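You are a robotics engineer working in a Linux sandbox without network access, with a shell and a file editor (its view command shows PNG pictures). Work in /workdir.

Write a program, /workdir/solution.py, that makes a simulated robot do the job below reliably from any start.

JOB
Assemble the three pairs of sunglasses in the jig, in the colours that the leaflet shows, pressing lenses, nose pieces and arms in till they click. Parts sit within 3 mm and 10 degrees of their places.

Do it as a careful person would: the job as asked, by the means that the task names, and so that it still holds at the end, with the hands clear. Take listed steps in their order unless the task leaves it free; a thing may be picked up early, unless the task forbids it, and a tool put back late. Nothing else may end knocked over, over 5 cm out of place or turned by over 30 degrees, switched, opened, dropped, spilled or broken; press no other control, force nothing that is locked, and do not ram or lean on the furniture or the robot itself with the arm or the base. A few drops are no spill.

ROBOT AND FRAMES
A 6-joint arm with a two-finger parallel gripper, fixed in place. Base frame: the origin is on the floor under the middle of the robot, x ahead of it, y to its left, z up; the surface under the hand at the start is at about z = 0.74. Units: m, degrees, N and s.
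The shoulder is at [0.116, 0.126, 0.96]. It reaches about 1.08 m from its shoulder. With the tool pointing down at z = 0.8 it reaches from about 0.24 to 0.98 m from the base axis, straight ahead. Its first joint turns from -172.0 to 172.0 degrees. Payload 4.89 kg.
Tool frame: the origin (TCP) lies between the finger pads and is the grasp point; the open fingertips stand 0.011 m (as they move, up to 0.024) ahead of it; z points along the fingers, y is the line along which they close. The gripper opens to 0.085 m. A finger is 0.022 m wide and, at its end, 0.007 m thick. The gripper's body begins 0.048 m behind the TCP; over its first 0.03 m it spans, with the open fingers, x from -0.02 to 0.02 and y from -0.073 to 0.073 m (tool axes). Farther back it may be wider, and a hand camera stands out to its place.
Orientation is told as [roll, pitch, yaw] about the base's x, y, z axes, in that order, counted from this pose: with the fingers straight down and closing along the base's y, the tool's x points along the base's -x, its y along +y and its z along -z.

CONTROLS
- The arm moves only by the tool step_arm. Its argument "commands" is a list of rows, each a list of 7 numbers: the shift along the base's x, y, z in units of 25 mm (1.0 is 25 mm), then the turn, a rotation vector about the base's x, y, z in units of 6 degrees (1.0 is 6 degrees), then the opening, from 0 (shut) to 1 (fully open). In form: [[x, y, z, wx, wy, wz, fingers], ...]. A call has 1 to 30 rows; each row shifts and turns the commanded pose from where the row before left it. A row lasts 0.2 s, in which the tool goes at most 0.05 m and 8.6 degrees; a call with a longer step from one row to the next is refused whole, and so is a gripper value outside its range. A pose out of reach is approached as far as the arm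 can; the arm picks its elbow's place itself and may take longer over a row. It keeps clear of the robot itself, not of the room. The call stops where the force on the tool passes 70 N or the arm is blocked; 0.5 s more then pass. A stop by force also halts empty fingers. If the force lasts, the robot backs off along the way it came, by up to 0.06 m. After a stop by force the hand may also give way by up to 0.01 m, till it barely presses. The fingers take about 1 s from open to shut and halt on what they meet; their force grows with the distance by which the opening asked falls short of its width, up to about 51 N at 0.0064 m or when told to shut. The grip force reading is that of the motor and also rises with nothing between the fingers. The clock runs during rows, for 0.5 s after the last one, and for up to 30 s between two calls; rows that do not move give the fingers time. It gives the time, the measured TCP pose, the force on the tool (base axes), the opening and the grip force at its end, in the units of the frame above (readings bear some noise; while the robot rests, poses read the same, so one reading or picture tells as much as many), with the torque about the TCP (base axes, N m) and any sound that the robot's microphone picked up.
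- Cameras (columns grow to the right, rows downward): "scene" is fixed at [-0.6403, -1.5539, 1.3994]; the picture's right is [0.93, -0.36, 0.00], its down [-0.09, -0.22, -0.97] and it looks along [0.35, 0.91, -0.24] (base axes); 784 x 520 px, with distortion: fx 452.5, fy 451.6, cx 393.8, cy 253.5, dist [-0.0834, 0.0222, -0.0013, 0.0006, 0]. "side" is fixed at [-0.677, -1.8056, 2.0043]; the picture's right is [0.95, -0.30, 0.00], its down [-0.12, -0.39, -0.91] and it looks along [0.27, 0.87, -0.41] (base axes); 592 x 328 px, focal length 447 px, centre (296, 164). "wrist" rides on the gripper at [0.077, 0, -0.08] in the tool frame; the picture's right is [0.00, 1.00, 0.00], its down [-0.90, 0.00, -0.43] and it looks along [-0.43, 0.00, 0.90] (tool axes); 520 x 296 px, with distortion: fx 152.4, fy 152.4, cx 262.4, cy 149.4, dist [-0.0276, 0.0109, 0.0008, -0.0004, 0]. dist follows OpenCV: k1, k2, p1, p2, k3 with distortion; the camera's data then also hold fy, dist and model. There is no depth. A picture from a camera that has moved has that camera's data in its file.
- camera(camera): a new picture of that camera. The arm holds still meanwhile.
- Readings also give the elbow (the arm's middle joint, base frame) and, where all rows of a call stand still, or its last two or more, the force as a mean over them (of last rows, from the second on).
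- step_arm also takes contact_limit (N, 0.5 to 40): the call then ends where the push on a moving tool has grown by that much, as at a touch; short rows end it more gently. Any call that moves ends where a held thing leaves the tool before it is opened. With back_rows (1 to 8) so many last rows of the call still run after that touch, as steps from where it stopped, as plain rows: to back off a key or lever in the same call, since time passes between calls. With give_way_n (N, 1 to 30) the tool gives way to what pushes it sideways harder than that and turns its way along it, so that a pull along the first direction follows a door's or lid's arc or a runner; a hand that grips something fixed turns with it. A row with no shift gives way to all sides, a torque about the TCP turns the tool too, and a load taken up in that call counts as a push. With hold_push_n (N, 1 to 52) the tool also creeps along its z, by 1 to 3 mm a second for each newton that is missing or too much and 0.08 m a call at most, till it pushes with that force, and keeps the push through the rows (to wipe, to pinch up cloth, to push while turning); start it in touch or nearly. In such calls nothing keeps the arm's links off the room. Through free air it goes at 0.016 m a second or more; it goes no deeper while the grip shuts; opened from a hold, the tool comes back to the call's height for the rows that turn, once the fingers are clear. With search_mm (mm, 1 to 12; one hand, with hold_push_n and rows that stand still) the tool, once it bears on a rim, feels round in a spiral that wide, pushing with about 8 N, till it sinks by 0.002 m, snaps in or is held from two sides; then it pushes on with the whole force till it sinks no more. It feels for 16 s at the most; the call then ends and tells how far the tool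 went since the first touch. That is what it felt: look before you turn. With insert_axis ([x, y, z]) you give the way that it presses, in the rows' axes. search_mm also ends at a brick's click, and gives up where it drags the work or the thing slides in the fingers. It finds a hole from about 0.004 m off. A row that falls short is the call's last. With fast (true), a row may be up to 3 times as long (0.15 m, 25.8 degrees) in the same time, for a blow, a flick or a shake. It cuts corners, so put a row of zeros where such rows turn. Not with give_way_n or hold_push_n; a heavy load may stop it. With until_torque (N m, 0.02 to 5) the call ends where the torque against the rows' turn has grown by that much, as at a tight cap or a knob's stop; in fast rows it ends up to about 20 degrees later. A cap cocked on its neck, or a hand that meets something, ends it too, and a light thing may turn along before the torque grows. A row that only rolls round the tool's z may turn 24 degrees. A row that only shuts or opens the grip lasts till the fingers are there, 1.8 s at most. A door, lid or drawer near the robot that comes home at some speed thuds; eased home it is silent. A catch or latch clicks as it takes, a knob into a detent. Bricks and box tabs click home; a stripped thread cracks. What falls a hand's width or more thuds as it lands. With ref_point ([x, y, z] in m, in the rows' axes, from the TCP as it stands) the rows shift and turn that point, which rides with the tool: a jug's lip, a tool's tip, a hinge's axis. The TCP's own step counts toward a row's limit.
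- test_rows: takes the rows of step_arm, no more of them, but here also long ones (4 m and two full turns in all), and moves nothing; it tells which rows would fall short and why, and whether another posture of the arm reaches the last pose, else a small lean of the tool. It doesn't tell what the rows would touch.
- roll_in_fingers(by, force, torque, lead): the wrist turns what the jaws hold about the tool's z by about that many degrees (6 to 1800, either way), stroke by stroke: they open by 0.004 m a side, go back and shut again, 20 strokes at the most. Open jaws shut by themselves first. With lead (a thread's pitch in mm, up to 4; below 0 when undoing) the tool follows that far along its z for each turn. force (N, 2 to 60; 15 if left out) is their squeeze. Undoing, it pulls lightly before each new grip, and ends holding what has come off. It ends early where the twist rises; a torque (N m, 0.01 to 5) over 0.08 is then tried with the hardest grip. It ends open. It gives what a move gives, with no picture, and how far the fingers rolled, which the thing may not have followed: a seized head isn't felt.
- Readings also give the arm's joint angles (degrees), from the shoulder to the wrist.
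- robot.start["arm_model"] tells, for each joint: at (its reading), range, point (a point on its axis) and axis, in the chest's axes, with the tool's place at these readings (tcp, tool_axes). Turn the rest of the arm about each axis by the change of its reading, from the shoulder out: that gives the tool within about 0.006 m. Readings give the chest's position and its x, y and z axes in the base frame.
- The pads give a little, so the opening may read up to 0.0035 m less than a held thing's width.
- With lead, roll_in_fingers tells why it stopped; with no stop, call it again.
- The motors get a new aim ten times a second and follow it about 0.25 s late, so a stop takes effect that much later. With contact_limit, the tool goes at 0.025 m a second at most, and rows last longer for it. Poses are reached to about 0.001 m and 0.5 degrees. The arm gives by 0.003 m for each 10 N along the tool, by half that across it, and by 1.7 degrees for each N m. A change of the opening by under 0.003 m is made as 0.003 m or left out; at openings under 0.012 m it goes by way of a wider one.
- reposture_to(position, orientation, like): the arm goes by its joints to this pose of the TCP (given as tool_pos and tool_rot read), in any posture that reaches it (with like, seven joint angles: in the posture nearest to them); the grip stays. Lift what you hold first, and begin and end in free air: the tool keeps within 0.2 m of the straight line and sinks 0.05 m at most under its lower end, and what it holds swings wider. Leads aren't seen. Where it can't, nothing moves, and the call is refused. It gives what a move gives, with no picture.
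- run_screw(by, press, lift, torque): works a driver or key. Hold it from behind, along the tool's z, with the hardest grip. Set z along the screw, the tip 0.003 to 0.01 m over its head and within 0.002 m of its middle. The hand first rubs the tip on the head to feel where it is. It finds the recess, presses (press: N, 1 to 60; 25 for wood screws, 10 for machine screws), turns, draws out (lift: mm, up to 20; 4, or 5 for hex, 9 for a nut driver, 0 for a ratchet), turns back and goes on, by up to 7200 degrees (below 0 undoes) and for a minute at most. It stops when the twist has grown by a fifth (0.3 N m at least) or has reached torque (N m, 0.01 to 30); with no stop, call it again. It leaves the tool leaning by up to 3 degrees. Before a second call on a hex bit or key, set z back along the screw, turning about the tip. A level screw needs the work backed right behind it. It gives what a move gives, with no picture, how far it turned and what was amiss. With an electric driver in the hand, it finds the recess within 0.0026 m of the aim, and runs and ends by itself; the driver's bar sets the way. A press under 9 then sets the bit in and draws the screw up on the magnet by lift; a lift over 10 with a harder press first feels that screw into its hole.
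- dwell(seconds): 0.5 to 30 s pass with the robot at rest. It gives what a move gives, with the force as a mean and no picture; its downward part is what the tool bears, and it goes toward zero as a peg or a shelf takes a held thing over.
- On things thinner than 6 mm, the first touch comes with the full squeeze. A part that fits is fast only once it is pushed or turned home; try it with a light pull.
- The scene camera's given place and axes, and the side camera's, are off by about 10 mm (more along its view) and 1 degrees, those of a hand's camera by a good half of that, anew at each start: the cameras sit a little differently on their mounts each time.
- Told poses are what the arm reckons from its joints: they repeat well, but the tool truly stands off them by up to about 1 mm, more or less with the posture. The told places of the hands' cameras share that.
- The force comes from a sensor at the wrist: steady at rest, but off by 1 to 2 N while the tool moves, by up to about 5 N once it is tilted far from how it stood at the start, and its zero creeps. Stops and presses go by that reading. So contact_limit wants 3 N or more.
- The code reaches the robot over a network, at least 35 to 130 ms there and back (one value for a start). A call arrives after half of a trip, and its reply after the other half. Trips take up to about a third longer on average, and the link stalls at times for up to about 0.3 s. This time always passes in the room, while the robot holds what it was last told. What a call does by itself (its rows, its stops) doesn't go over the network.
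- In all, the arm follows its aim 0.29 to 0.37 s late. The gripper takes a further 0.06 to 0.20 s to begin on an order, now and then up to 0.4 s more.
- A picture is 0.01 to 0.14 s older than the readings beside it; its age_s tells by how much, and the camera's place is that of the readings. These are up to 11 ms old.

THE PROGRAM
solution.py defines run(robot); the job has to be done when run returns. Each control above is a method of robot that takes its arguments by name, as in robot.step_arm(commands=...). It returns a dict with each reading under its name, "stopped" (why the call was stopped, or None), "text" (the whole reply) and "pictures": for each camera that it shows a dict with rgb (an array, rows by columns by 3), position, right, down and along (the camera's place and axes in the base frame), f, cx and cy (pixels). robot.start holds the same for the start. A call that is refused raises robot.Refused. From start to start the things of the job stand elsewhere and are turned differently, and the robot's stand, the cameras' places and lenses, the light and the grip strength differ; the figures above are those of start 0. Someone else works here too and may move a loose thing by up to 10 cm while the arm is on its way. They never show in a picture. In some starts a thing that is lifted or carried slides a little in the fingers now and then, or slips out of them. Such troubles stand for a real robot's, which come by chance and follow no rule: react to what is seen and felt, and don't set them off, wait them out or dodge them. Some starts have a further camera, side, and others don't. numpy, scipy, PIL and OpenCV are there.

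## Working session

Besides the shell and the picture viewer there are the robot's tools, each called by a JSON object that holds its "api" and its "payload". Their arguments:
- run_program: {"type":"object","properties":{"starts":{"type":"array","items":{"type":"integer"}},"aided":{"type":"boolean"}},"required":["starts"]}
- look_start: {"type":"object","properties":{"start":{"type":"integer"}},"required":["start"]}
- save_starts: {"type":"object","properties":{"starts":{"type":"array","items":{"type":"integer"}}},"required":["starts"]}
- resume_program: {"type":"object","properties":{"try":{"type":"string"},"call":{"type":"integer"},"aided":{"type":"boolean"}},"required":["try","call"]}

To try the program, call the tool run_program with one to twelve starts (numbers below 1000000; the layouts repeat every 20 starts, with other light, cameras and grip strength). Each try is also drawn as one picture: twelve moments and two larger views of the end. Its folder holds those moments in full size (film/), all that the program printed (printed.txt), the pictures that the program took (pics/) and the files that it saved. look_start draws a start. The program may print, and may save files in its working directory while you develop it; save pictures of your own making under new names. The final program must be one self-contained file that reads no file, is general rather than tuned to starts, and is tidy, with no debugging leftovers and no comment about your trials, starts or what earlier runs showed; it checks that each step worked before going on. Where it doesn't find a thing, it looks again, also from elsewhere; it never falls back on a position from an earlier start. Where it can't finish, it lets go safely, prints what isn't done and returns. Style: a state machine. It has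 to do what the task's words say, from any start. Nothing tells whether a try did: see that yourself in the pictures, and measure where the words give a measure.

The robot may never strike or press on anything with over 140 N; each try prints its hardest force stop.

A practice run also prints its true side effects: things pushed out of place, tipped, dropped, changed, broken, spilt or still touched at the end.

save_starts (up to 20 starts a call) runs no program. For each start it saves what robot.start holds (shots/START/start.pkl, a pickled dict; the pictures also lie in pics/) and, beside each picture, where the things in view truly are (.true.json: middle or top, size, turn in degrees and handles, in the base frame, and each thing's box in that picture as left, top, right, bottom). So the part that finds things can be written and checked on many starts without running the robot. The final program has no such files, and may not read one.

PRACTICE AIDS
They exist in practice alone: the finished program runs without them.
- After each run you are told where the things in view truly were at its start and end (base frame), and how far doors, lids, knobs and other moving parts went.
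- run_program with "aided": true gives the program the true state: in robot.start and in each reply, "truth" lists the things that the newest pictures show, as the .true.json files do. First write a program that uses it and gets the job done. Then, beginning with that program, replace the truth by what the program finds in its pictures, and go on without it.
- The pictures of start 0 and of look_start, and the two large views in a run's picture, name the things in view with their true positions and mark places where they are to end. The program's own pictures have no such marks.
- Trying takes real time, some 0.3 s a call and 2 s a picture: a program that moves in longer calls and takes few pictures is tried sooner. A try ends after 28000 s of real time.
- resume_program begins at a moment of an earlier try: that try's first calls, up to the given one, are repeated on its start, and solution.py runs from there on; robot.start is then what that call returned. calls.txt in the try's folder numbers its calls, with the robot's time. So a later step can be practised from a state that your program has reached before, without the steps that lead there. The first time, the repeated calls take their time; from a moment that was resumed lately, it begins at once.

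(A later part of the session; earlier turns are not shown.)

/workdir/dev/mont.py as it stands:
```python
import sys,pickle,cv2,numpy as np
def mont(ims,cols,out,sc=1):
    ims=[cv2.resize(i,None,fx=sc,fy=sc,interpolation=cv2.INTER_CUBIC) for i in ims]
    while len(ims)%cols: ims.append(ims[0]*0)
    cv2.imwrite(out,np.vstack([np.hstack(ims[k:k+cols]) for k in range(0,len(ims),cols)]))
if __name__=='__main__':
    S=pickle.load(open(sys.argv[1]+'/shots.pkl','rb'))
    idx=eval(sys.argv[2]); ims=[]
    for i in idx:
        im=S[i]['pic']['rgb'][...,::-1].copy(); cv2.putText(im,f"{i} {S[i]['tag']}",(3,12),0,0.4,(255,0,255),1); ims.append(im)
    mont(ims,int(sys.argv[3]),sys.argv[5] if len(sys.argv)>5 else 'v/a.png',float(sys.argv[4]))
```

View /workdir/runs/014_start9/film.png

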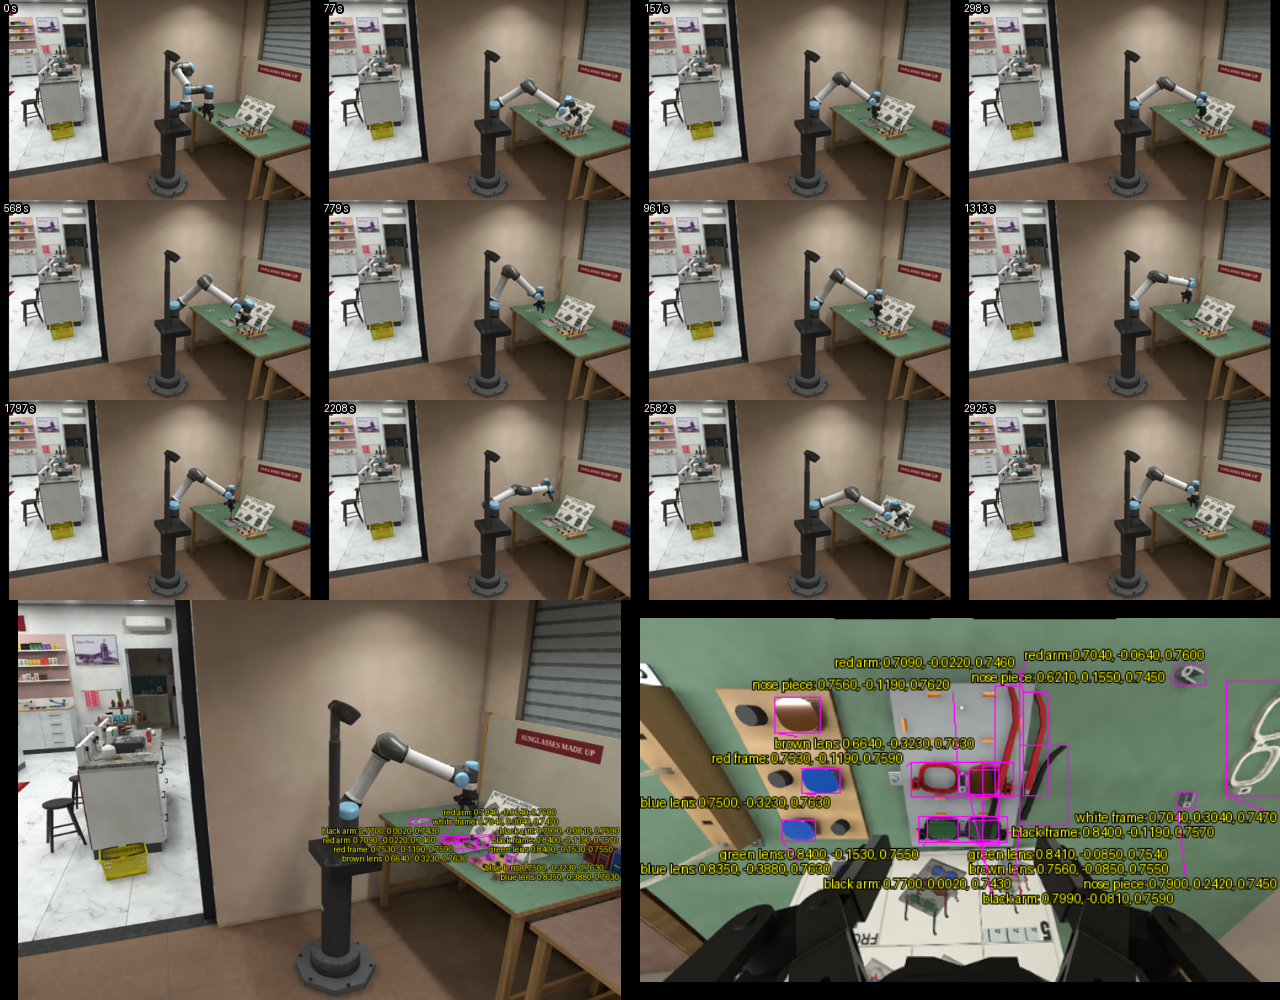

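```bash
cd /workdir && sed -n 131,330p runs/014_start9/log.txt | grep -v "recover\|choose" | cut -c1-190
```

```text
   grip 0.0 -> 0.0 39.4N [839.2 -85.5 805.4] y-94.1 t0.4 [-0.5  0.4 -0.3]
   feel True [839.4 -86.7 779.6] y-94.1 t0.2 [-0.3  0.3  1.2] miss [-0.1  0.3  3. ]
   !! heard: snap [838.4 -86.6 778. ] y-94.0 t0.9 [-1.2  2.3 26.1] 0.0
   push (54.0, 5) True [839.5 -87.  778.3] y-94.1 t0.2 peak [-1.2  2.3 26.1] miss [ 0.  -0.   1.7] 
[250s] check green lens of pair 3
   fit check lens #46 q0.83 [839.7 -87.6 752.7] y87.8 t0.0 d[ 0.1 -0.7  0. ] r[ 0.   0.  -2.3] | true-est [0.3 1.6 1.3] y-92.0 t0
[252s] find green lens of pair 3
   look #48 lens [ 748.9 -388.5  762.8] 24 
      green q0.90 [ 749.4 -388.2  762.5] y89.9 t2.7 | true-est [0.6 0.2 0.5] y-90.0 t0
[259s] plan green lens of pair 3
   grip [ 0.  -0.  18.6] y180.0 t0.0 38.0 45.0 0.0 True False take [ 750.2 -387.9  781.1] y-90.1 t2.7
[259s] pick green lens of pair 3
   fit pick lens #49 q0.87 [ 749.2 -388.3  762.5] y90.1 t2.7 d[-0.2 -0.1  0. ] r[ 0.  -0.   0.1] | true-est [0.8 0.3 0.5] y-90.0 t0
   feel False [ 750.5 -387.9  781.3] y-89.7 t2.6 [-0.3  0.3  0. ] miss [ -90.3 -233.4    4.7]
   grip 34.0 -> 38.0 18.0N [ 750.4 -387.9  781.5] y-89.7 t2.6 [-0.2  0.2  0.3]
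[271s] gauge green lens of pair 3
   fit sight_held lens #50 q0.67 [ 684.4 -248.5  775.1] y92.7 t2.2 d[-0.2 -1.2 -0. ] r[2.1 0.  2.2] | true-est [0.6 1.5 0.9] y-89.0 t3
[273s] align green lens of pair 3
   fit sight_held lens #51 q0.64 [ 840.1 -155.1  767.1] y92.6 t0.5 d[ 0. -0. -0.] r[0.7 0.  2. ] | true-est [0.9 2.1 0.9] y-92.0 t3
   fit align frame #51 q0.52 [ 839.5 -121.   749.6] y-90.3 t0.0 d[-0.2 -0.1  0. ] r[ 0.   0.  -0.5] | true-est [0.5 1.  0.9] y-90.0 t0
[276s] set_in green lens of pair 3
   feel True [ 840.3 -153.   777.8] y-91.9 t2.3 [-0.3  0.2  0.6] miss [ 0.8 -0.   6.1]
   feel True [ 839.2 -153.5  777.6] y-91.9 t2.3 [-0.1  0.4  0.1] miss [-0.3 -0.5  5.9]
   feel True [ 839.9 -152.4  777.8] y-91.9 t2.3 [-0.1  0.1 -0.2] miss [0.4 0.6 6.1]
   feel True [ 839.5 -153.6  777.8] y-91.9 t2.3 [0.1 0.  0.8] miss [ 0.  -0.6  6.1]
   feel True [ 839.4 -152.7  777.9] y-91.9 t2.3 [-0.4  0.5  0.4] miss [-0.1  0.3  6.2]
[297s] press green lens of pair 3
   fit press lens #52 q0.87 [ 839.5 -155.4  753.9] y85.8 t0.0 d[ 0.3 -0.4  0. ] r[ 0.   0.  -3.9] | true-est [0.5 1.4 1.1] y-94.0 t0
   grip 0.0 -> 0.0 39.2N [ 839.  -152.5  805.7] y-91.9 t2.3 [0.2 0.4 0.1]
   feel True [ 839.5 -155.1  779.4] y-92.4 t0.1 [-0.2  0.   1. ] miss [ 0.2 -0.1  2.8]
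   push (54.0, 5) False [ 840.  -155.3  779.5] y-92.2 t0.0 peak [-1.9  0.7 55.6] miss [ 0.7 -0.3  2.9] 
   SETBACK it didn't click
[322s] find green lens of pair 3
   look #54 lens [ 839.1 -154.6  758.9] 24 
      green q0.84 [ 839.  -155.   752.7] y85.8 t3.3 | true-est [0.  1.  2.3] y-94.0 t0
[328s] plan green lens of pair 3
   SETBACK there is no room to grip it
[332s] find green lens of pair 3
   look #56 lens [ 838.8 -154.9  752.7] 24 
      green q0.83 [ 839.1 -155.4  752.4] y85.9 t3.2 | true-est [-0.1  1.4  2.6] y-94.0 t0
[337s] plan green lens of pair 3
   SETBACK there is no room to grip it
[340s] find green lens of pair 3
   look #58 lens [ 839.  -155.3  752.4] 24 
      green q0.79 [ 837.9 -153.7  759.4] y88.2 t1.2 | true-est [ 1.1 -0.3 -4.4] y-94.0 t0
[345s] plan green lens of pair 3
   grip [ 0.  -0.  18.6] y180.0 t0.0 38.0 45.0 0.0 True False take [ 837.8 -153.3  778. ] y-91.8 t1.2
[345s] pick green lens of pair 3
   fit pick lens #59 q0.67 [ 838.  -152.8  759.4] y87.8 t1.2 d[0.1 0.9 0. ] r[ 0.   0.  -0.4] | true-est [ 1.  -1.2 -4.4] y-94.0 t0
   feel False [ 838.2 -152.9  778.7] y-92.1 t1.3 [-0.6  0.4  0.5] miss [-0.8  1.6  2.1]
   SETBACK the fingers missed it
[358s] find green lens of pair 3
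   look #61 lens [ 837.9 -152.6  759.4] 24 
      green q0.73 [ 838.3 -153.4  757.9] y87.9 t8.3 | true-est [ 0.7 -0.6 -2.9] y-94.0 t0
[363s] plan green lens of pair 3
   SETBACK there is no room to grip it
[367s] find green lens of pair 3
   look #63 lens [ 838.2 -153.3  757.9] 24 
      green q0.80 [ 838.2 -153.7  759.4] y87.8 t1.6 | true-est [ 0.8 -0.3 -4.4] y-94.0 t0
[372s] plan green lens of pair 3
   grip [ 0.  -0.  18.6] y180.0 t0.0 38.0 45.0 0.0 True False take [ 838.1 -153.2  778. ] y-92.2 t1.6
[372s] pick green lens of pair 3
   fit pick lens #64 q0.74 [ 838.2 -152.2  759.4] y87.5 t1.6 d[-0.   1.5  0. ] r[ 0.  -0.  -0.3] | true-est [ 0.8 -1.8 -4.4] y-94.0 t0
   feel False [ 838.3 -151.8  777.8] y-92.5 t1.6 [-0.2 -0.1  0. ] miss [-0.9  2.5  1.2]
   SETBACK the fingers missed it
[385s] find brown lens of pair 2
   look #66 lens [ 834.2 -323.5  762.7] 24 
      brown q0.95 [ 834.2 -323.1  763. ] y89.8 t0.9 | true-est [ 0.8  0.1 -0. ] y-90.0 t0
[392s] plan brown lens of pair 2
   grip [ 0.  -0.  18.6] y180.0 t0.0 38.0 45.0 0.0 True False take [ 834.5 -323.1  781.6] y-90.2 t0.9
[392s] pick brown lens of pair 2
   fit pick lens #67 q0.85 [ 834.2 -323.6  763. ] y89.8 t0.9 d[ 0.  -0.5  0. ] r[-0.  0.  0.] | true-est [ 0.8  0.6 -0. ] y-90.0 t0
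   feel False [ 835.1 -324.3  782.4] y-89.9 t0.9 [-0.8  0.   0.4] miss [  80.7 -237.8    5.8]
   grip 34.0 -> 38.0 18.2N [ 835.1 -324.3  782.6] y-89.9 t0.9 [-0.4 -0.2  0.6]
[405s] gauge brown lens of pair 2
   fit sight_held lens #68 q0.89 [ 683.9 -249.1  775.5] y92.3 t1.8 d[ 0.  -0.8 -0. ] r[1.9 0.  1.9] | true-est [1.1 2.1 0.5] y-89.0 t2
[408s] align brown lens of pair 2
   fit sight_held lens #69 q0.82 [753.9 -87.  767. ] y91.3 t0.6 d[ 0.  -0.2 -0. ] r[ 0.4 -0.   1. ] | true-est [1.1 2.  1. ] y-91.0 t3
   fit align frame #69 q0.76 [ 754.8 -120.6  749.6] y-89.9 t0.0 d[ 0.8 -0.1  0. ] r[ 0.  0. -0.] | true-est [0.2 0.6 0.9] y-90.0 t0
[410s] set_in brown lens of pair 2
   feel True [755.  -86.6 777.7] y-91.3 t1.8 [-0.2 -0.7  0.6] miss [ 0.3 -0.7  5.4]
   feel True [755.1 -86.3 777.7] y-91.3 t1.8 [-0.3  0.   0.7] miss [ 0.4 -0.4  5.4]
   feel True [755.  -86.2 777.7] y-91.3 t1.8 [-0.2 -0.3  0.4] miss [ 0.3 -0.3  5.4]
[423s] press brown lens of pair 2
   fit press lens #70 q0.70 [755.4 -87.4 753.9] y91.4 t0.0 d[ 0.7 -0.8  0. ] r[0.  0.  1.3] | true-est [-0.4  1.4  1.1] y-91.0 t0
   grip 0.0 -> 0.0 39.7N [754.5 -86.  805.7] y-91.3 t1.8 [-0.5 -0.2 -0.7]
   feel True [755.7 -86.8 779.8] y-91.3 t0.3 [-0.2 -0.2  0.8] miss [ 1.  -0.3  3.2]
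   !! heard: snap [755.5 -86.5 778.1] y-91.3 t0.4 [-1.4  0.3 20.7] 0.0
   push (54.0, 5) True [755.1 -86.5 778.5] y-91.3 t0.1 peak [-1.4  0.3 20.7] miss [0.3 0.1 1.9] 
[436s] check brown lens of pair 2
   fit check lens #71 q0.61 [755.2 -86.7 752.7] y90.6 t0.0 d[ 0.5 -0.   0. ] r[0.  0.  0.5] | true-est [-1.2  1.7  1.3] y-92.0 t0
[437s] find brown lens of pair 2
   look #72 lens [754.8  79.2 739.6] 130
   look #73 lens [774.7  29.1 739.6] 130 
      green q0.70 [863.  -51.  748.5] y0.1 t8.3 | true-est [-23.  -35.    5.5] y-93.0 t0 
      brown q0.67 [752.7 -72.7 769.9] y84.7 t2.0 | true-est [  1.3 -12.3 -15.9] y-92.0 t0
   look #75 lens [752.6 -72.6 770. ] 24
   look #76 lens [752.6 -72.6 770. ] 130 
      green q0.99 [ 757.9 -164.   724.6] y89.5 t5.4 | true-est [-3.9 79.  29.4] y-92.0 t0 
      green q0.82 [ 746.2 -149.2  767.3] y89.6 t19.3 | true-est [  7.8  64.2 -13.3] y-92.0 t0 
      green q0.79 [ 827.9 -143.2  772. ] y153.3 t11.9 | true-est [ 12.1 -10.8 -17. ] y-94.0 t0 
      green q0.74 [ 836.6 -147.   756.6] y151.6 t7.4 | true-est [ 3.4 -7.  -1.6] y-94.0 t0 
      brown q0.67 [749.3 -84.2 777. ] y85.7 t9.9 | true-est [  4.7  -0.8 -23. ] y-92.0 t0
   look #78 lens [749.2 -84.1 777. ] 24
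   look #79 lens [775.1 219.1 739.6] 130 
      green q0.87 [663.1 304.2 724.6] y11.7 t18.1 | true-est [  90.9 -389.2   29.4] y-92.0 t0 
      green q0.82 [674.8 296.6 750.9] y15.5 t2.1 | true-est [  79.2 -381.6    3.1] y-92.0 t0 
      green q0.82 [732.9 306.8 752. ] y8.1 t7.9 | true-est [  21.1 -391.8    2. ] y-92.0 t0 
      green q0.75 [675.  288.4 770.2] y4.9 t12.1 | true-est [  79.  -373.4  -16.2] y-92.0 t0
   look #80 lens [594.7  29.5 739.6] 130
   look #81 lens [954.7  28.8 739.6] 130 
      green q0.65 [1057.   -38.8  728.5] y170.1 t21.1 | true-est [-217.   -47.2   25.5] y-93.0 t0
   look #82 lens [595.1 219.5 739.6] 130 
      green q0.78 [674.8 297.1 741.3] y-2.2 t13.4 | true-est [  79.2 -382.1   12.7] y-92.0 t0 
      green q0.67 [711.8 294.2 767.7] y13.0 t19.8 | true-est [  42.2 -379.2  -13.7] y-92.0 t0
   look #83 lens [ 774.3 -160.9  739.6] 130 
      green q0.98 [ 754.3 -154.   731.9] y89.5 t23.9 | true-est [-0.3 69.  22.1] y-92.0 t0 
      green q0.94 [ 838.8 -156.   754. ] y87.9 t2.6 | true-est [1.2 2.  1. ] y-94.0 t0 
      green q0.87 [ 751.3 -152.3  754.8] y82.1 t23.8 | true-est [ 2.7 67.3 -0.8] y-92.0 t0 
      green q0.73 [ 825.8 -101.   778.8] y23.5 t16.4 | true-est [ 14.2  15.  -24.8] y-93.0 t0
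   look #84 lens [955.1 218.8 739.6] 130
   look #85 lens [ 594.3 -160.5  739.6] 130
   look #86 lens [775.5 409.1 739.6] 130 
      green q0.83 [733.2 315.  749.4] y19.0 t12.5 | true-est [  20.8 -400.     4.6] y-92.0 t0 
      green q0.72 [674.5 303.  762. ] y14.3 t5.1 | true-est [  79.5 -388.    -8. ] y-92.0 t0
   look #87 lens [1084.7   28.5  739.6] 130
   look #88 lens [1085.1  218.5  739.6] 130
   look #89 lens [595.5 409.5 739.6] 130
   look #90 lens [955.5 408.8 739.6] 130
   look #91 lens [ 773.9 -350.9  739.6] 130 
      blue q0.99 [ 748.9 -323.1  762.6] y89.9 t3.6 | true-est [1.1 0.1 0.4] y-90.0 t0 
      blue q0.96 [ 834.4 -388.5  762.4] y88.8 t3.0 | true-est [0.6 0.5 0.6] y-90.0 t0 
      brown q0.96 [ 670.3 -392.7  763.2] y93.6 t2.4 | true-est [ 0.7  0.7 -0.2] y-84.0 t0 
      brown q0.84 [ 679.2 -389.7  779.9] y92.6 t19.6 | true-est [ -8.2  -2.3 -16.9] y-84.0 t0 
      blue q0.77 [ 746.7 -329.2  779.9] y-98.0 t34.8 | true-est [  3.3   6.2 -16.9] y-90.0 t0 
      green q0.63 [ 833.8 -337.7  765.6] y108.5 t17.4 | true-est [  1.2 -50.3  -2.6] y-90.0 t0
   look #93 lens [ 670.2 -392.6  763.2] 24 
      brown q0.89 [ 670.5 -392.3  763.7] y97.1 t5.2 | true-est [ 0.5  0.3 -0.7] y-84.0 t0
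   cpu 10
[535s] plan brown lens of pair 2
   grip [-0.   0.  16.8] y-90.0 t0.0 50.0 57.0 6.0 False False take [ 671.8 -393.   780.4] y6.9 t5.2
[535s] pick brown lens of pair 2
   fit pick lens #94 q0.88 [ 670.4 -392.9  763.7] y97.6 t5.2 d[-0.1 -0.6  0. ] r[0.  0.  0.5] | true-est [ 0.6  0.9 -0.7] y-84.0 t0
   feel False [ 670.9 -394.3  781.1] y7.7 t5.2 [ 0.1 -0.4  0. ] miss [ -85.9 -238.7    4.6]
   grip 46.0 -> 50.0 18.7N [ 670.5 -395.2  781.4] y7.7 t5.2 [ 0.  -0.3  2.6]
[550s] gauge brown lens of pair 2
   fit sight_held lens #95 q0.83 [ 684.5 -249.2  774.5] y91.0 t1.2 d[ 0.8 -0.4 -0.1] r[-0.   1.   1.1] | true-est [-0.5  1.2  0.5] y-92.0 t4
[552s] set_aside brown lens of pair 2
   feel True [ 661.3 -323.4  782.1] y-0.8 t0.9 [-0.4 -0.1  0.8] miss [ -90.9 -169.2   11.6]
[561s] find brown lens of pair 2
   look #97 lens [ 663.7 -323.1  762.9] 24 
      brown q0.89 [ 662.8 -323.4  762.1] y85.6 t3.4 | true-est [1.2 0.4 0.9] y-93.0 t0
[568s] plan brown lens of pair 2
   grip [-0.   0.  16.8] y-90.0 t0.0 50.0 57.0 6.0 False False take [ 662.  -322.9  778.9] y-4.5 t3.4
[568s] pick brown lens of pair 2
   fit pick lens #98 q0.61 [ 663.8 -323.5  762.1] y85.8 t3.4 d[ 1. -0.  0.] r[0.  0.  0.2] | true-est [0.2 0.5 0.9] y-93.0 t0
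   feel False [ 662.8 -323.2  778.7] y-4.3 t3.5 [-0.1 -0.3  0.3] miss [ -90.8 -169.4    2.1]
   grip 46.0 -> 50.0 18.9N [ 662.8 -323.2  778.8] y-4.3 t3.5 [-0.2 -0.4  0.3]
[583s] gauge brown lens of pair 2
   fit sight_held lens #99 q0.84 [ 684.  -247.7  774.8] y89.1 t1.9 d[-0.3  0.7 -0.1] r[-0.   1.8 -0.7] | true-est [-0.  -0.3  1.2] y-89.0 t3
[585s] set_aside brown lens of pair 2
   feel False [ 663.8 -324.   779. ] y0.8 t1.6 [ 0.  -0.3  0.8] miss [ -90.8 -168.7    9.5]
[594s] find brown lens of pair 2
   look #101 lens [ 663.7 -323.1  762.9] 24 
      brown q0.84 [ 663.3 -324.2  764. ] y93.2 t4.9 | true-est [ 0.7  1.2 -1. ] y-88.0 t0
[601s] plan brown lens of pair 2
   grip [-0.   0.  16.8] y-90.0 t0.0 50.0 57.0 6.0 False False take [ 664.3 -325.2  780.7] y3.0 t4.9
[601s] pick brown lens of pair 2
   fit pick lens #102 q0.88 [ 663.4 -324.3  764. ] y93.7 t4.9 d[ 0.1 -0.1  0. ] r[0.  0.  0.5] | true-est [ 0.6  1.3 -1. ] y-88.0 t0
   feel False [ 663.9 -325.2  781.9] y3.9 t5.0 [ 0.1 -0.4  0.2] miss [ -92.6 -169.2    5.4]
   SETBACK the fingers missed it
[618s] find brown lens of pair 2
   look #104 lens [ 663.2 -324.2  764. ] 24 
      brown q0.92 [ 663.4 -322.4  762.2] y91.6 t2.4 | true-est [0.6 0.4 0.8] y-88.0 t0
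[626s] plan brown lens of pair 2
   grip [-0.   0.  16.8] y-90.0 t0.0 50.0 57.0 6.0 False False take [ 663.6 -321.8  779. ] y1.7 t2.4
[626s] pick brown lens of pair 2
   fit pick lens #105 q0.84 [ 664.1 -322.2  762.2] y90.9 t2.4 d[0.7 0.3 0. ] r[-0.   0.  -0.7] | true-est [-0.1  0.2  0.8] y-88.0 t0
   feel False [ 664.3 -320.9  779.6] y1.2 t2.5 [ 0.  -0.4  0.4] miss [ -90.9 -167.3    3. ]
   grip 46.0 -> 50.0 17.8N [ 664.3 -320.9  779.8] y1.2 t2.5 [ 0.1 -0.4  0.6]
[642s] gauge brown lens of pair 2
   fit sight_held lens #106 q0.87 [ 684.3 -246.6  774.7] y88.9 t0.3 d[-0.1  0.7  0. ] r[ 0.  -0.1 -1.1] | true-est [-0.3  0.6  1.3] y-89.0 t2
[644s] set_aside brown lens of pair 2
   feel False [ 664.5 -323.7  780.4] y1.5 t0.6 [-0.5 -0.4  0.8] miss [ -90.6 -168.4   10.1]
[653s] find brown lens of pair 2
   look #108 lens [ 663.7 -323.1  762.9] 24 
      brown q0.87 [ 663.4 -323.9  764. ] y93.9 t5.6 | true-est [ 0.6  0.9 -1. ] y-88.0 t0
[660s] plan brown lens of pair 2
   grip [-0.   0.  16.8] y-90.0 t0.0 50.0 57.0 6.0 False False take [ 664.8 -324.7  780.7] y3.7 t5.6
[660s] pick brown lens of pair 2
```

```bash
cd /workdir && sed -n 331,967p runs/014_start9/log.txt | grep -v "recover\|choose\|^      \|   look\|cpu" | cut -c1-185 | awk '!(/find |plan |no room/)' | head -150
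```

```text
   fit pick lens #109 q0.92 [ 663.1 -324.   764. ] y94.3 t5.6 d[-0.3 -0.1  0. ] r[ 0.  -0.   0.3] | true-est [ 0.9  1.  -1. ] y-88.0 t0
   feel False [ 664.1 -324.6  781.6] y4.2 t5.8 [ 0.2 -0.4  0.5] miss [ -92.9 -168.9    5.1]
   grip 46.0 -> 50.0 18.0N [ 664.1 -324.6  781.8] y4.2 t5.8 [ 0.  -0.4  0.5]
[676s] gauge brown lens of pair 2
   fit sight_held lens #110 q0.81 [ 684.1 -248.   775.1] y89.4 t0.2 d[ 0.4 -0.7 -0. ] r[-0.  -0.4 -0.8] | true-est [ 0.9  2.  -0.1] y-92.0 t5
[680s] set_aside brown lens of pair 2
   feel True [ 663.4 -322.7  782.6] y0.9 t0.6 [-0.2  0.1  0.1] miss [ -90.6 -168.8   12.1]
   grip [-0.   0.  16.8] y-90.0 t0.0 50.0 57.0 6.0 False False take [ 664.6 -321.7  778.9] y-1.6 t2.6
[696s] pick brown lens of pair 2
   fit pick lens #113 q0.87 [ 664.6 -322.5  762.2] y87.4 t2.6 d[ 0.4 -0.1  0. ] r[-0.   0.  -0.9] | true-est [0.4 0.5 0.8] y-91.0 t0
   feel False [ 665.6 -321.7  778.7] y-2.2 t2.8 [ 0.  -0.5  1. ] miss [ -89.9 -168.1    2.1]
   grip 46.0 -> 50.0 18.5N [ 665.6 -321.7  778.9] y-2.2 t2.8 [ 0.1 -0.7  0.9]
[711s] gauge brown lens of pair 2
   fit sight_held lens #114 q0.88 [ 685.4 -246.9  774.8] y89.1 t0.6 d[0.2 0.6 0. ] r[ 0.  -0.6 -1. ] | true-est [0.6 0.9 1.2] y-88.0 t3
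[713s] set_aside brown lens of pair 2
   feel False [ 664.7 -323.6  779.6] y1.2 t0.9 [ 0.1 -0.1  0.1] miss [ -90.8 -168.3   10.1]
   grip [-0. -4. 27.] y-90.0 t0.0 12.4 23.4 2.8 True False take [658.7  15.5 766.6] y-25.1 t0.1
[783s] pick nose piece of pair 2
   fit pick nose #130 q0.83 [655.5  17.  739.6] y64.1 t0.1 d[ 0.3 -0.2  0. ] r[-0.  -0.  -0.9] | true-est [0.3 1.  0.9] y64.0 t0
   feel False [658.9  15.7 766.4] y-25.9 t0.2 [ 0.  -1.3  0.6] miss [-105.8  136.3  -11.6]
   grip 0.0 -> 12.4 48.9N [658.9  15.7 766.5] y-25.9 t0.2 [ 0.1 -1.3  1.1]
[796s] gauge nose piece of pair 2
   fit sight_held nose #131 q0.73 [655.3  17.3 767.8] y63.1 t0.1 d[-0.5 -0.2 -0. ] r[ 0.   0.  -0.9] | true-est [0.5 0.9 0.7] y64.0 t0
[796s] align nose piece of pair 2
   fit sight_held nose #132 q0.81 [ 765.2 -120.4  768.6] y-90.1 t0.0 d[ 0.1 -0.5  0. ] r[-0.  -0.1 -0.5] | true-est [-0.2  0.4 -0.1] y-89.0 t0
   fit align frame #132 q0.76 [ 754.  -120.6  749.6] y-90.1 t0.0 d[-0.8  0.   0. ] r[ 0.   0.  -0.2] | true-est [-0.   1.6  0.9] y-90.0 t0
[802s] set_in nose piece of pair 2
   feel True [ 760.3 -120.4  782.9] y-178.7 t0.1 [ 0.5 -0.3  0.5] miss [0.4 0.6 1.9]
   push (5, 12) False [ 760.4 -120.5  782.9] y-178.7 t0.1 peak [-0.7  0.2  6.9] miss [0.5 0.5 1.9] 
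   !! heard: snap [ 760.5 -120.4  781.8] y-178.7 t0.3 [-1.4  0.4 14.8] 12.4
   push (54.0, 6) True [ 760.5 -120.4  781.8] y-178.7 t0.1 peak [-1.4  0.4 14.8] miss [0.6 0.6 0.8] 
[817s] check nose piece of pair 2
   fit check nose #133 q0.87 [ 764.  -120.5  754.1] y-89.3 t0.0 d[-0.   0.1  0. ] r[0.  0.  0.8] | true-est [1.  0.5 1.4] y-89.0 t0
   grip [  2. 119.   0.] y116.6 t90.0 4.0 17 0.0 True False take [ 688.7 -507.4  863.4] y89.9 t2.3
[826s] pick black arm of pair 3
   fit pick arm #136 q0.63 [ 689.  -501.7  744.6] y-0.5 t2.3 d[ 0.4 -1.1  0. ] r[-0.   0.  -0.4] | true-est [1.  1.8 1.5] y0.0 t2
   feel False [ 689.3 -506.6  862.8] y89.5 t2.2 [ 0.3 -1.4  0.8] miss [-158.6 -451.6   85. ]
   grip 0.0 -> 4.0 44.8N [ 689.3 -506.6  862.8] y89.5 t2.2 [ 0.2 -1.4  0.6]
[845s] gauge black arm of pair 3
   feel True [ 684.6 -246.4  856.9] y-0.2 t0.2 [ 0.2 -0.9  0.7] miss [-163.1 -192.   -15.3]
   fit sight_held arm #137 q0.70 [ 674.9 -246.   759.8] y-90.1 t5.7 d[-9.6 -0.2  0.5] r[-0.   5.7  0. ] | true-est [ 4.6  1.1 -0.6] y-90.0 t0
[854s] align black arm of pair 3
   fit sight_held arm #138 q0.67 [847.2 -52.5 771.8] y-90.2 t1.0 d[-1.7  0.7  0. ] r[0.4 1.  0. ] | true-est [ 5.1  1.  -0.2] y-90.0 t6
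   fit align frame #138 q0.62 [ 838.7 -121.2  749.6] y-91.0 t0.0 d[-0.7 -0.2  0. ] r[ 0.   0.  -0.7] | true-est [1.3 1.2 0.9] y-91.0 t0
[859s] set_in black arm of pair 3
   feel True [846.6 -54.  871.3] y-0.8 t5.7 [ 0.  -0.8  0.6] miss [1.1 0.2 0.2]
   push (5, 12) False [846.6 -54.  871.3] y-0.8 t5.7 peak [-0.8 -0.6  6.7] miss [1.1 0.2 0.2] 
   push (54.0, 6) False [846.3 -53.5 859.4] y-0.8 t5.7 peak [-2.6  1.2 48.2] miss [  0.8   0.7 -11.7] 
[886s] press black arm of pair 3
   SETBACK it didn't click
   grip [  2. 119.   0.] y116.6 t90.0 4.0 17 0.0 True False take [ 808.9 -507.1  863.5] y89.7 t1.9
[931s] pick black arm of pair 3
   fit pick arm #149 q0.65 [ 808.5 -501.9  744.6] y-1.1 t1.9 d[ 0.2 -0.8  0. ] r[ 0.  -0.  -0.8] | true-est [1.3 1.6 1.4] y0.0 t2
   feel False [ 808.3 -508.   862.6] y88.5 t1.7 [ 0.  -1.4  0.8] miss [ -39.4 -453.    84.8]
   grip 0.0 -> 4.0 45.0N [ 808.3 -508.   862.7] y88.6 t1.7 [ 0.2 -1.4  0.8]
[951s] gauge black arm of pair 3
   feel True [ 682.7 -247.7  857. ] y-1.5 t0.9 [ 0.4 -1.   1.1] miss [-163.6 -193.7  -15.2]
   fit sight_held arm #150 q0.75 [ 677.6 -248.2  759.5] y-91.2 t4.4 d[-6.7 -1.2  0.1] r[-0.4  4.  -0. ] | true-est [ 3.6  1.3 -0.3] y-91.0 t1
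[961s] align black arm of pair 3
   fit sight_held arm #151 q0.70 [844.6 -54.6 771.1] y-91.3 t2.4 d[-3.2  0.5  0. ] r[ 0.2  1.9 -0. ] | true-est [ 3.9  1.1 -0.7] y-91.0 t4
   fit align frame #151 q0.62 [ 839.1 -120.5  749.6] y-91.3 t0.0 d[0.4 0.7 0. ] r[ 0.   0.  -0.3] | true-est [0.9 0.5 0.9] y-91.0 t0
[967s] set_in black arm of pair 3
   feel True [845.4 -52.8 879.6] y-1.6 t3.3 [ 0.1 -1.   0.9] miss [-0.6 -0.2  8.3]
   push (5, 12) False [845.4 -52.8 879.5] y-1.6 t3.4 peak [-0.6 -0.8  6.9] miss [-0.4 -0.2  8.2] 
   feel True [846.3 -53.2 879.6] y-1.6 t3.3 [-0.1 -0.7  1.4] miss [ 0.3 -0.6  8.3]
   push (5, 12) False [846.2 -53.2 879.6] y-1.6 t3.4 peak [-1.1 -0.7  6.9] miss [ 0.4 -0.6  8.3] 
   feel True [846.4 -52.3 879.7] y-1.6 t3.3 [-0.3 -1.1  0.8] miss [0.4 0.3 8.4]
   push (5, 12) False [846.3 -52.3 879.7] y-1.6 t3.4 peak [-0.9 -1.   6.8] miss [0.5 0.3 8.4] 
   feel True [845.2 -52.7 879.5] y-1.6 t3.3 [ 0.7 -0.8  1. ] miss [-0.8 -0.1  8.2]
   push (5, 12) False [845.1 -52.8 879.5] y-1.6 t3.4 peak [-0.2 -0.6  7.1] miss [-0.7 -0.2  8.2] 
   feel True [846.2 -52.1 879.7] y-1.6 t3.3 [-0.4 -0.8  1.5] miss [0.2 0.5 8.4]
   push (5, 12) False [846.2 -52.1 879.7] y-1.6 t3.4 peak [-1.2 -0.6  7. ] miss [0.4 0.5 8.4] 
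   feel True [845.7 -53.1 879.5] y-1.6 t3.3 [-0.4 -0.8  1. ] miss [-0.3 -0.5  8.2]
   push (5, 12) False [845.6 -53.1 879.5] y-1.6 t3.4 peak [-1.4 -0.5  7. ] miss [-0.2 -0.5  8.2] 
   feel True [845.2 -51.7 879.5] y-1.6 t3.3 [ 0.3 -0.5  1.5] miss [-0.8  0.9  8.2]
   push (5, 12) False [845.2 -51.8 879.5] y-1.6 t3.4 peak [-0.6 -0.3  7. ] miss [-0.6  0.8  8.2] 
   feel True [845.6 -52.9 879.5] y-1.6 t3.3 [ 0.  -1.1  1.2] miss [-0.4 -0.3  8.2]
   push (5, 12) False [845.6 -52.9 879.5] y-1.6 t3.3 peak [-0.6 -0.6  7.2] miss [-0.4 -0.3  8.2] 
   feel True [848.1 -53.  871.6] y-1.6 t3.4 [ 0.3 -0.7  0.9] miss [ 2.3 -0.4  0.3]
   push (5, 12) False [848.2 -53.  871.6] y-1.6 t3.4 peak [-0.6 -0.5  7. ] miss [ 2.4 -0.4  0.3] 
   push (54.0, 6) False [848.3 -53.2 857.5] y-1.6 t3.8 peak [-1.2  0.4 49.7] miss [  3.3  -0.7 -13.7] 
[1059s] press black arm of pair 3
   SETBACK it didn't click
   SETBACK it is not to be found
   SETBACK it is not to be found
   SETBACK it is not to be found
   grip [  2. 119.   0.] y116.6 t90.0 4.0 17 0.0 True False take [ 769.  -507.3  863.4] y89.9 t2.2
[1752s] pick red arm of pair 2
   fit pick arm #289 q0.51 [ 769.2 -501.8  744.6] y-0.2 t2.2 d[ 0.2 -1.1  0. ] r[ 0.   0.  -0.1] | true-est [0.8 1.8 1.5] y0.0 t2
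   feel False [ 770.3 -507.1  864.2] y89.8 t2.2 [-0.8 -2.1  0.9] miss [   8.2 -452.6   86.4]
   grip 0.0 -> 4.0 45.3N [ 770.2 -507.1  864.1] y89.8 t2.2 [-1.2 -2.1  0.8]
[1771s] gauge red arm of pair 2
   feel True [ 683.9 -247.4  858.2] y-0.1 t0.3 [-0.3 -1.8  1.1] miss [ -77.2 -193.6  -15.3]
   fit sight_held arm #290 q0.72 [ 676.2 -246.7  759.9] y-90.0 t4.9 d[-8.7  0.4  0.3] r[0.2 5.1 0. ] | true-est [ 4.3  1.1 -0.7] y-90.0 t1
[1781s] align red arm of pair 2
   fit sight_held arm #291 q0.85 [758.9 -54.4 772. ] y-90.2 t2.0 d[-3.7 -0.2  0. ] r[ 0.1  2.2 -0. ] | true-est [ 5.2  1.2 -0.6] y-90.0 t6
   fit align frame #291 q0.64 [ 753.6 -120.7  749.6] y-90.0 t0.0 d[-0.5 -0.1  0. ] r[0. 0. 0.] | true-est [1.4 0.7 0.9] y-90.0 t0
[1785s] set_in red arm of pair 2
   feel True [759.6 -53.6 872.7] y-0.2 t5.3 [-0.4 -0.9  1.1] miss [ 0.9 -0.5  0.3]
   push (5, 12) False [759.4 -53.4 872.7] y-0.2 t5.4 peak [-1.3 -0.5  7.2] miss [ 0.9 -0.3  0.3] 
   push (54.0, 6) False [759.5 -53.8 858.7] y-0.2 t5.2 peak [-4.  -0.2 50.1] miss [  0.6  -0.5 -13.7] 
[1811s] press red arm of pair 2
   SETBACK it didn't click
   grip [  2. 119.   0.] y116.6 t90.0 4.0 17 0.0 True False take [ 648.8 -506.9  863.4] y90.0 t2.1
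[1828s] pick red arm of pair 2
   fit pick arm #296 q0.66 [ 648.5 -500.9  744.6] y0.4 t2.1 d[-0.3 -0.5  0. ] r[-0.   0.   0.4] | true-est [1.4 0.9 1.5] y0.0 t2
   feel False [ 648.5 -506.3  862.9] y90.4 t2.2 [-0.2 -1.4  0.7] miss [-113.1 -451.7   85.1]
   grip 0.0 -> 4.0 45.3N [ 648.4 -506.3  862.9] y90.4 t2.2 [-0.1 -1.2  0.9]
[1847s] gauge red arm of pair 2
   feel True [ 682.8 -247.8  856.8] y-0.4 t0.2 [ 0.2 -1.4  0.5] miss [ -77.6 -194.   -15.5]
   fit sight_held arm #297 q0.76 [ 677.6 -247.7  760.4] y-90.4 t3.9 d[-6.7  0.2  0.2] r[0.1 4.  0. ] | true-est [ 3.2  0.8 -1.1] y-90.0 t0
[1857s] align red arm of pair 2
   fit sight_held arm #298 q0.90 [761.6 -53.4 772. ] y-90.1 t0.3 d[-0.1  0.  -0. ] r[-0.1  0.1 -0. ] | true-est [ 2.7  1.  -0.3] y-90.0 t4
   fit align frame #298 q0.60 [ 753.5 -120.3  749.6] y-90.2 t0.0 d[-0.   0.4  0. ] r[ 0.   0.  -0.1] | true-est [1.5 1.3 0.9] y-90.0 t0
[1860s] set_in red arm of pair 2
   feel True [759.4 -53.1 879.5] y-0.1 t4.1 [-0.6 -1.4  1.1] miss [ 0.2 -0.2  8.5]
   push (5, 12) False [759.5 -53.1 879.5] y-0.1 t4.1 peak [-1.4 -0.9  7.4] miss [ 0.3 -0.2  8.5] 
   feel True [759.4 -53.2 879.6] y-0.1 t4.1 [-0.7 -1.3  0.3] miss [ 0.2 -0.3  8.6]
   push (5, 12) False [759.2 -53.2 879.6] y-0.1 t4.2 peak [-1.  -0.8  6.8] miss [ 0.2 -0.3  8.6] 
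   feel True [760.2 -53.6 879.6] y-0.1 t4.1 [ 0.  -1.2  0.7] miss [ 1.  -0.7  8.6]
   push (5, 12) False [760.2 -53.6 879.6] y-0.1 t4.1 peak [-0.9 -0.9  7. ] miss [ 1.  -0.7  8.6] 
   feel True [758.4 -52.8 879.6] y-0.1 t4.1 [-0.1 -1.8  0.6] miss [-0.8  0.1  8.6]
   push (5, 12) False [758.4 -52.8 879.5] y-0.1 t4.1 peak [-1.2 -1.6  6.7] miss [-0.8  0.1  8.5] 
   feel True [759.1 -52.2 879.4] y-0.1 t4.1 [ 0.  -1.   0.4] miss [-0.1  0.7  8.4]
   push (5, 12) False [759.2 -52.2 879.4] y-0.1 t4.1 peak [-0.8 -0.7  7. ] miss [-0.   0.7  8.4] 
   feel True [758.8 -53.  879.5] y-0.1 t4.1 [-0.5 -1.5  0.7] miss [-0.4 -0.1  8.5]
   push (5, 12) False [758.8 -53.1 879.5] y-0.1 t4.1 peak [-1.2 -0.9  6.9] miss [-0.4 -0.2  8.5] 
   feel True [758.9 -52.6 879.6] y-0.1 t4.1 [-0.6 -1.5  0.7] miss [-0.3  0.5  8.6]
   push (5, 12) False [758.9 -52.6 879.6] y-0.1 t4.1 peak [-1.3 -1.1  7.3] miss [-0.3  0.3  8.6] 
   feel True [759.6 -53.7 879.6] y-0.1 t4.1 [-0.3 -1.2  0.7] miss [ 0.4 -0.8  8.6]
   push (5, 12) False [759.6 -53.7 879.6] y-0.1 t4.1 peak [-1.  -1.   7.3] miss [ 0.4 -0.8  8.6] 
   feel True [760.8 -53.3 879.7] y-0.1 t4.1 [-0.4 -1.6  1.1] miss [ 1.6 -0.4  8.7]
   push (5, 12) False [760.8 -53.3 879.7] y-0.1 t4.1 peak [-1.3 -1.2  7.3] miss [ 1.6 -0.4  8.7] 
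   feel True [757.6 -53.2 879.4] y-0.1 t4.1 [ 0.2 -0.8  0.9] miss [-1.6 -0.3  8.4]
   push (5, 12) False [757.6 -53.2 879.3] y-0.1 t4.1 peak [-0.8 -0.6  7.1] miss [-1.6 -0.3  8.3] 
   feel True [760.  -50.9 879.5] y-0.1 t4.1 [-0.7 -1.5  1.2] miss [0.8 2.  8.5]
   push (5, 12) False [760.1 -51.  879.5] y-0.1 t4.1 peak [-1.4 -1.1  7.1] miss [0.9 1.9 8.5] 
   feel True [758.3 -54.2 879.5] y-0.1 t4.1 [-0.5 -0.8  0.7] miss [-0.9 -1.3  8.5]
   push (5, 12) False [758.3 -54.2 879.5] y-0.1 t4.1 peak [-1.3 -0.5  7.2] miss [-0.9 -1.3  8.5] 
   feel True [757.8 -51.9 879.5] y-0.1 t4.1 [-0.4 -1.2  1. ] miss [-1.4  1.   8.5]
   push (5, 12) False [757.8 -52.  879.5] y-0.1 t4.1 peak [-1.3 -1.   7.3] miss [-1.4  0.9  8.5] 
   feel True [760.3 -53.9 879.6] y-0.1 t4.1 [-0.3 -1.4  0.9] miss [ 1.1 -1.   8.6]
   push (5, 12) False [760.3 -53.9 879.6] y-0.1 t4.1 peak [-1.4 -1.1  7. ] miss [ 1.1 -1.   8.6] 
   SETBACK it doesn't go into its seat
[1973s] gauge red arm of pair 2
   feel True [ 681.3 -247.8  856.9] y-0.1 t4.1 [-0.3 -1.1  0.8] miss [ -77.9 -194.7  -14.1]
   fit sight_held arm #299 q0.67 [ 677.1 -248.8  759.7] y-90.2 t3.9 d[-6.6 -0.6  0.2] r[-0.2  3.9 -0. ] | true-est [ 5.7  1.4 -0.4] y-90.0 t4
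[1982s] align red arm of pair 2
   fit sight_held arm #300 q0.80 [761.1 -53.8 771.5] y-90.3 t0.6 d[-0.8  0.  -0. ] r[-0.1  0.5 -0. ] | true-est [ 4.8  1.3 -0.8] y-90.0 t8
   fit align frame #300 q0.66 [ 753.6 -120.6  749.6] y-90.7 t0.0 d[ 0.1 -0.3  0. ] r[ 0.   0.  -0.6] | true-est [1.4 1.6 0.9] y-91.0 t0
```

```bash
cd /workdir && grep -n -B1 -A1 "!! stopped\|!! heard: [^s]" runs/014_start9/log.txt | cut -c1-220 | head -60; grep -n -A14 "1982s" runs/014_start9/log.txt | cut -c1-170; grep -n "look.*nose" -A3 runs/014_start9/log.txt | cut -c1-150 | head -50
```

```text
828-   look #368 arm [ 953.6 -541.2  739.6] 130
829:   !! stopped in row 3: the force on the tool passed its limit at 87 N (the readings are from af [ 887.7 -495.3  845.6] y-35.7 t37.6 [-3.5 -1.9  2.5] 85.6
830-   SETBACK a move was stopped: stopped in row 3: the force on the tool passed its limit at 87 N (the readings are from after the stop); the commanded pose is now the measured one
--
854-   look #389 arm [ 953.6 -541.2  739.6] 130
855:   !! stopped in row 5: the force on the tool passed its limit at 129 N (the readings are from a [ 895.8 -502.1  860.7] y-24.2 t36.9 [ 1.6  1.5 27.9] 85.6
856-   SETBACK a move was stopped: stopped in row 5: the force on the tool passed its limit at 129 N (the readings are from after the stop); the commanded pose is now the measured one
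--
881-   look #410 arm [ 953.6 -541.2  739.6] 130
882:   !! stopped in row 5: the force on the tool passed its limit at 125 N (the readings are from a [ 895.1 -502.3  848.5] y-26.4 t36.2 [-6.4 -2.2  6.4] 86.0
883-   SETBACK a move was stopped: stopped in row 5: the force on the tool passed its limit at 125 N (the readings are from after the stop); the commanded pose is now the measured one
--
908-   look #431 arm [ 953.6 -541.2  739.6] 130
909:   !! stopped in row 3: the force on the tool passed its limit at 85 N (the readings are from af [ 887.3 -496.5  844.2] y-35.7 t37.3 [-5.1 -1.7  1.2] 85.6
910-   SETBACK a move was stopped: stopped in row 3: the force on the tool passed its limit at 85 N (the readings are from after the stop); the commanded pose is now the measured one
--
934-   look #452 arm [ 953.6 -541.2  739.6] 130
935:   !! stopped in row 5: the force on the tool passed its limit at 120 N (the readings are from a [ 903.7 -509.5  849.5] y-22.0 t35.8 [-4.  -1.9  1.3] 84.8
936-   SETBACK a move was stopped: stopped in row 5: the force on the tool passed its limit at 120 N (the readings are from after the stop); the commanded pose is now the measured one
--
960-   look #473 arm [ 953.6 -541.2  739.6] 130
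961:   !! stopped in row 5: the force on the tool passed its limit at 117 N (the readings are from a [ 904.  -511.9  850.9] y-21.0 t35.8 [-3.7 -4.4  1.9] 84.8
962-   SETBACK a move was stopped: stopped in row 5: the force on the tool passed its limit at 117 N (the readings are from after the stop); the commanded pose is now the measured one
743:[1982s] align red arm of pair 2
744-   fit sight_held arm #300 q0.80 [761.1 -53.8 771.5] y-90.3 t0.6 d[-0.8  0.  -0. ] r[-0.1  0.5 -0. ] | true-est [ 4.8  1.3 -0.8] y-90.0 t8
745-   fit align frame #300 q0.66 [ 753.6 -120.6  749.6] y-90.7 t0.0 d[ 0.1 -0.3  0. ] r[ 0.   0.  -0.6] | true-est [1.4 1.6 0.9] y-91.0 t0
746-[1985s] set_in red arm of pair 2
747-   feel True [758.5 -53.5 871.5] y-0.7 t8.1 [-0.7 -0.8  1.7] miss [ 0.1 -0.4  0.5]
748-   push (5, 12) False [758.5 -53.5 871.5] y-0.7 t8.2 peak [-1.7 -0.5  7.9] miss [ 0.3 -0.6  0.5] 
749-   push (54.0, 6) False [758.3 -54.2 860. ] y-0.7 t8.0 peak [-4.9  0.8 49.3] miss [ -0.3  -0.9 -11.1] 
750-[2010s] press red arm of pair 2
751-   SETBACK it didn't click
752-[2010s] recover red arm of pair 2
753-[2013s] find red arm of pair 2
754-   look #302 arm [760.6 -54.5 805.3] 24
755-   look #303 arm [760.6 -54.5 805.3] 130
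756-   look #304 arm [760.6 -54.5 805.3] 130
757-   look #305 arm [774.7  29.1 739.6] 130
353:   look #115 nose piece [754.8  79.2 739.6] 130 
354-       q0.88 [655.3  17.3 739.6] y63.7 t0.0 | true-est [0.4 0.8 0.9] y64.0 t0 
355-       q0.75 [623.1 144.1 749.5] y159.2 t0.0 | true-est [-4.6  4.4 -9. ] y158.0 t0
356:   look #117 nose piece [655.2  17.5 744.1] 24 
357-       q0.82 [655.4  17.2 739.5] y64.4 t0.1 | true-est [0.3 0.8 1. ] y64.0 t0
358-[733s] plan nose piece of pair 3
359-   SETBACK there is no room to grip it
--
362:   look #119 nose piece [655.3  17.5 744. ] 24 
363-       q0.85 [655.1  17.3 739.6] y64.6 t0.1 | true-est [0.5 0.7 0.9] y64.0 t0 
364-       q0.56 [675.7   7.4 739.7] y-116.1 t0.1 | true-est [-7.5  4.5  0.8] y64.0 t0
365-[742s] plan nose piece of pair 3
--
369:   look #121 nose piece [655.   17.6 744.1] 24 
370-       q0.85 [655.   17.1 739.5] y64.7 t0.1 | true-est [0.7 0.9 1. ] y64.0 t0
371-[750s] plan nose piece of pair 3
372-   SETBACK there is no room to grip it
--
375:   look #123 nose piece [654.9  17.3 744. ] 24 
376-       q0.83 [655.2  17.4 739.3] y64.6 t0.1 | true-est [0.5 0.6 1.2] y64.0 t0 
377-       q0.55 [675.8   7.6 739.5] y-115.4 t0.1 | true-est [-7.5  4.4  1. ] y64.0 t0
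378-[758s] plan nose piece of pair 3
--
382:   look #125 nose piece [655.1  17.6 743.8] 24 
383-       q0.84 [655.1  17.1 739.7] y64.5 t0.1 | true-est [0.6 0.9 0.8] y64.0 t0 
384-       q0.56 [675.6   7.2 739.7] y-116.1 t0.1 | true-est [-7.3  4.7  0.8] y64.0 t0
385-[766s] plan nose piece of pair 3
--
389:   look #127 nose piece [655.   17.4 744.2] 24 
390-       q0.83 [655.4  17.2 739.5] y64.4 t0.1 | true-est [0.3 0.8 1. ] y64.0 t0 
391-       q0.56 [676.    7.4 739.6] y-115.5 t0.1 | true-est [-7.6  4.6  0.9] y64.0 t0
392-[775s] plan nose piece of pair 3
--
397:   look #129 nose piece [655.3  17.5 744. ] 24 
398-       q0.82 [655.1  17.2 739.6] y64.9 t0.1 | true-est [0.6 0.7 0.9] y64.0 t0
399-[783s] plan nose piece of pair 2
400-   grip [-0. -4. 27.] y-90.0 t0.0 12.4 23.4 2.8 True False take [658.7  15.5 766.6] y-25.1 t0.1
```

```bash
cd /workdir && cat dev/load.py dev/show.py dev/lay.py; python dev/show.py 014_start9 "137,138,290,291" 2 3 "(180,350,90,240)"
```

```text
import glob,pickle,sys,time
import numpy as np
np.set_printoptions(precision=2,suppress=True,linewidth=170)
for _f in sorted(glob.glob('/workdir/src/*.py')): exec(compile(open(_f).read(),_f,'exec'))
from mont import mont
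def tool_of(s):
    T=np.eye(4);T[:3,:3]=s['R'];T[:3,3]=s['p']*1000;return T
def views_of(run,corr=np.eye(4),tag=None):
    return [View(s['pic'],tool_of(s),s['opening']*1000,corr) for s in pickle.load(open(f'/workdir/runs/{run}/shots.pkl','rb')) if tag is None or s['tag']==tag]
def desc(T): return f"{T[:3,3]} yaw {yaw_of(T):.1f} tilt {tilt_of(T):.1f}"
def overlay(view,items,size=300,half=None):
    uv=[view.project(apply(p,s.edges_from(apply(inverse(p),view.pose[:3,3]))[0])) for s,p in items]
    a=np.vstack(uv); c=(a.min(0)+a.max(0))/2; half=half or np.ptp(a,axis=0).max()/2+8; k=size/2/half
    rgb=view.rgb*(0.6+0.4*view.free[...,None])+(1-view.free[...,None])*np.array([0,0,40])
    im=cv2.warpAffine(rgb[...,::-1].clip(0,255).astype(np.uint8),np.array([[k,0,size/2-k*c[0]],[0,k,size/2-k*c[1]]]),(size,size),flags=cv2.INTER_CUBIC)
    for u,col in zip(uv,itertools.cycle([(255,0,255),(0,255,255),(255,255,0)])):
        for q in np.round((u-c)*k+size/2).astype(int):
            if 0<=q[0]<size and 0<=q[1]<size: im[q[1],q[0]]=col
    return im
def shots(run):
    run=glob.glob(f'/workdir/runs/{run}')[0]; out=[]
    with open(run+'/shots.pk','rb') as f:
        while True:
            try: out.append(pickle.load(f))
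            except EOFError: return out
def vs(run,corr=None,tag=None):
    out=[]
    for n,s in enumerate(shots(run)):
        if tag is None or s['tag']==tag:
            v=View(s['pic'],tool_of(s),s['opening']*1000,s['corr'] if corr is None else corr); v.truth=s['truth']; v.tag=s['tag']; v.n=n; out.append(v)
    return out
def bgr(v,txt=None):
    im=v.rgb[...,::-1].clip(0,255).astype(np.uint8).copy(); cv2.putText(im,txt or f"{v.n} {v.tag}",(3,12),0,0.4,(255,0,255),1); return im
def R(s): return f'01[123]_start{s}'
def things(V):
    T={}
    for v in V:
        for t in v.truth or []: T[t['name'],tuple(t['centre'])]=dict(t,c=np.array(t['centre'])*1000)
    return list(T.values())
from load import *
V=vs(sys.argv[1]); idx=eval(sys.argv[2]); ims=[bgr(V[i]) for i in idx]
if len(sys.argv)>5:
    x0,x1,y0,y1=eval(sys.argv[5]); ims=[im[y0:y1,x0:x1] for im in ims]
mont(ims,int(sys.argv[3]),'v/a.png',float(sys.argv[4]))
import json
def truth(i):
    T={}
    for c in ['wrist','scene','side']:
        for t in json.load(open(f'shots/{i}/pics/000_{c}.true.json'))['things']:
            T[(t['name'],tuple(t['centre']))]=t
    return list(T.values())
if __name__=='__main__':
  for i in range(20):
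    T=truth(i)
    a=min([t['centre'] for t in T if 'arm' in t['name']])
    print(i,'rack0',a[:2], 'arms',[(t['name'][0],t['yaw'],t['tilt']) for t in sorted(T,key=lambda t:t['centre']) if 'arm' in t['name']][:2])
    print('    L',[(t['name'][:2],round((t['centre'][0]-a[0])*1000),round((t['centre'][1]-a[1])*1000),round(t['centre'][2]*1000),int(t['yaw']),t['tilt']) for t in T if 'lens' in t['name']])
    print('    F',[(t['name'][:2],*t['centre'][:2],int(t['yaw']),t['tilt']) for t in T if 'frame' in t['name'] or 'nose' in t['name']])
    o=[t for t in T if not any(k in t['name'] for k in ('arm','lens','frame','nose'))]
    if o: print(o)
```

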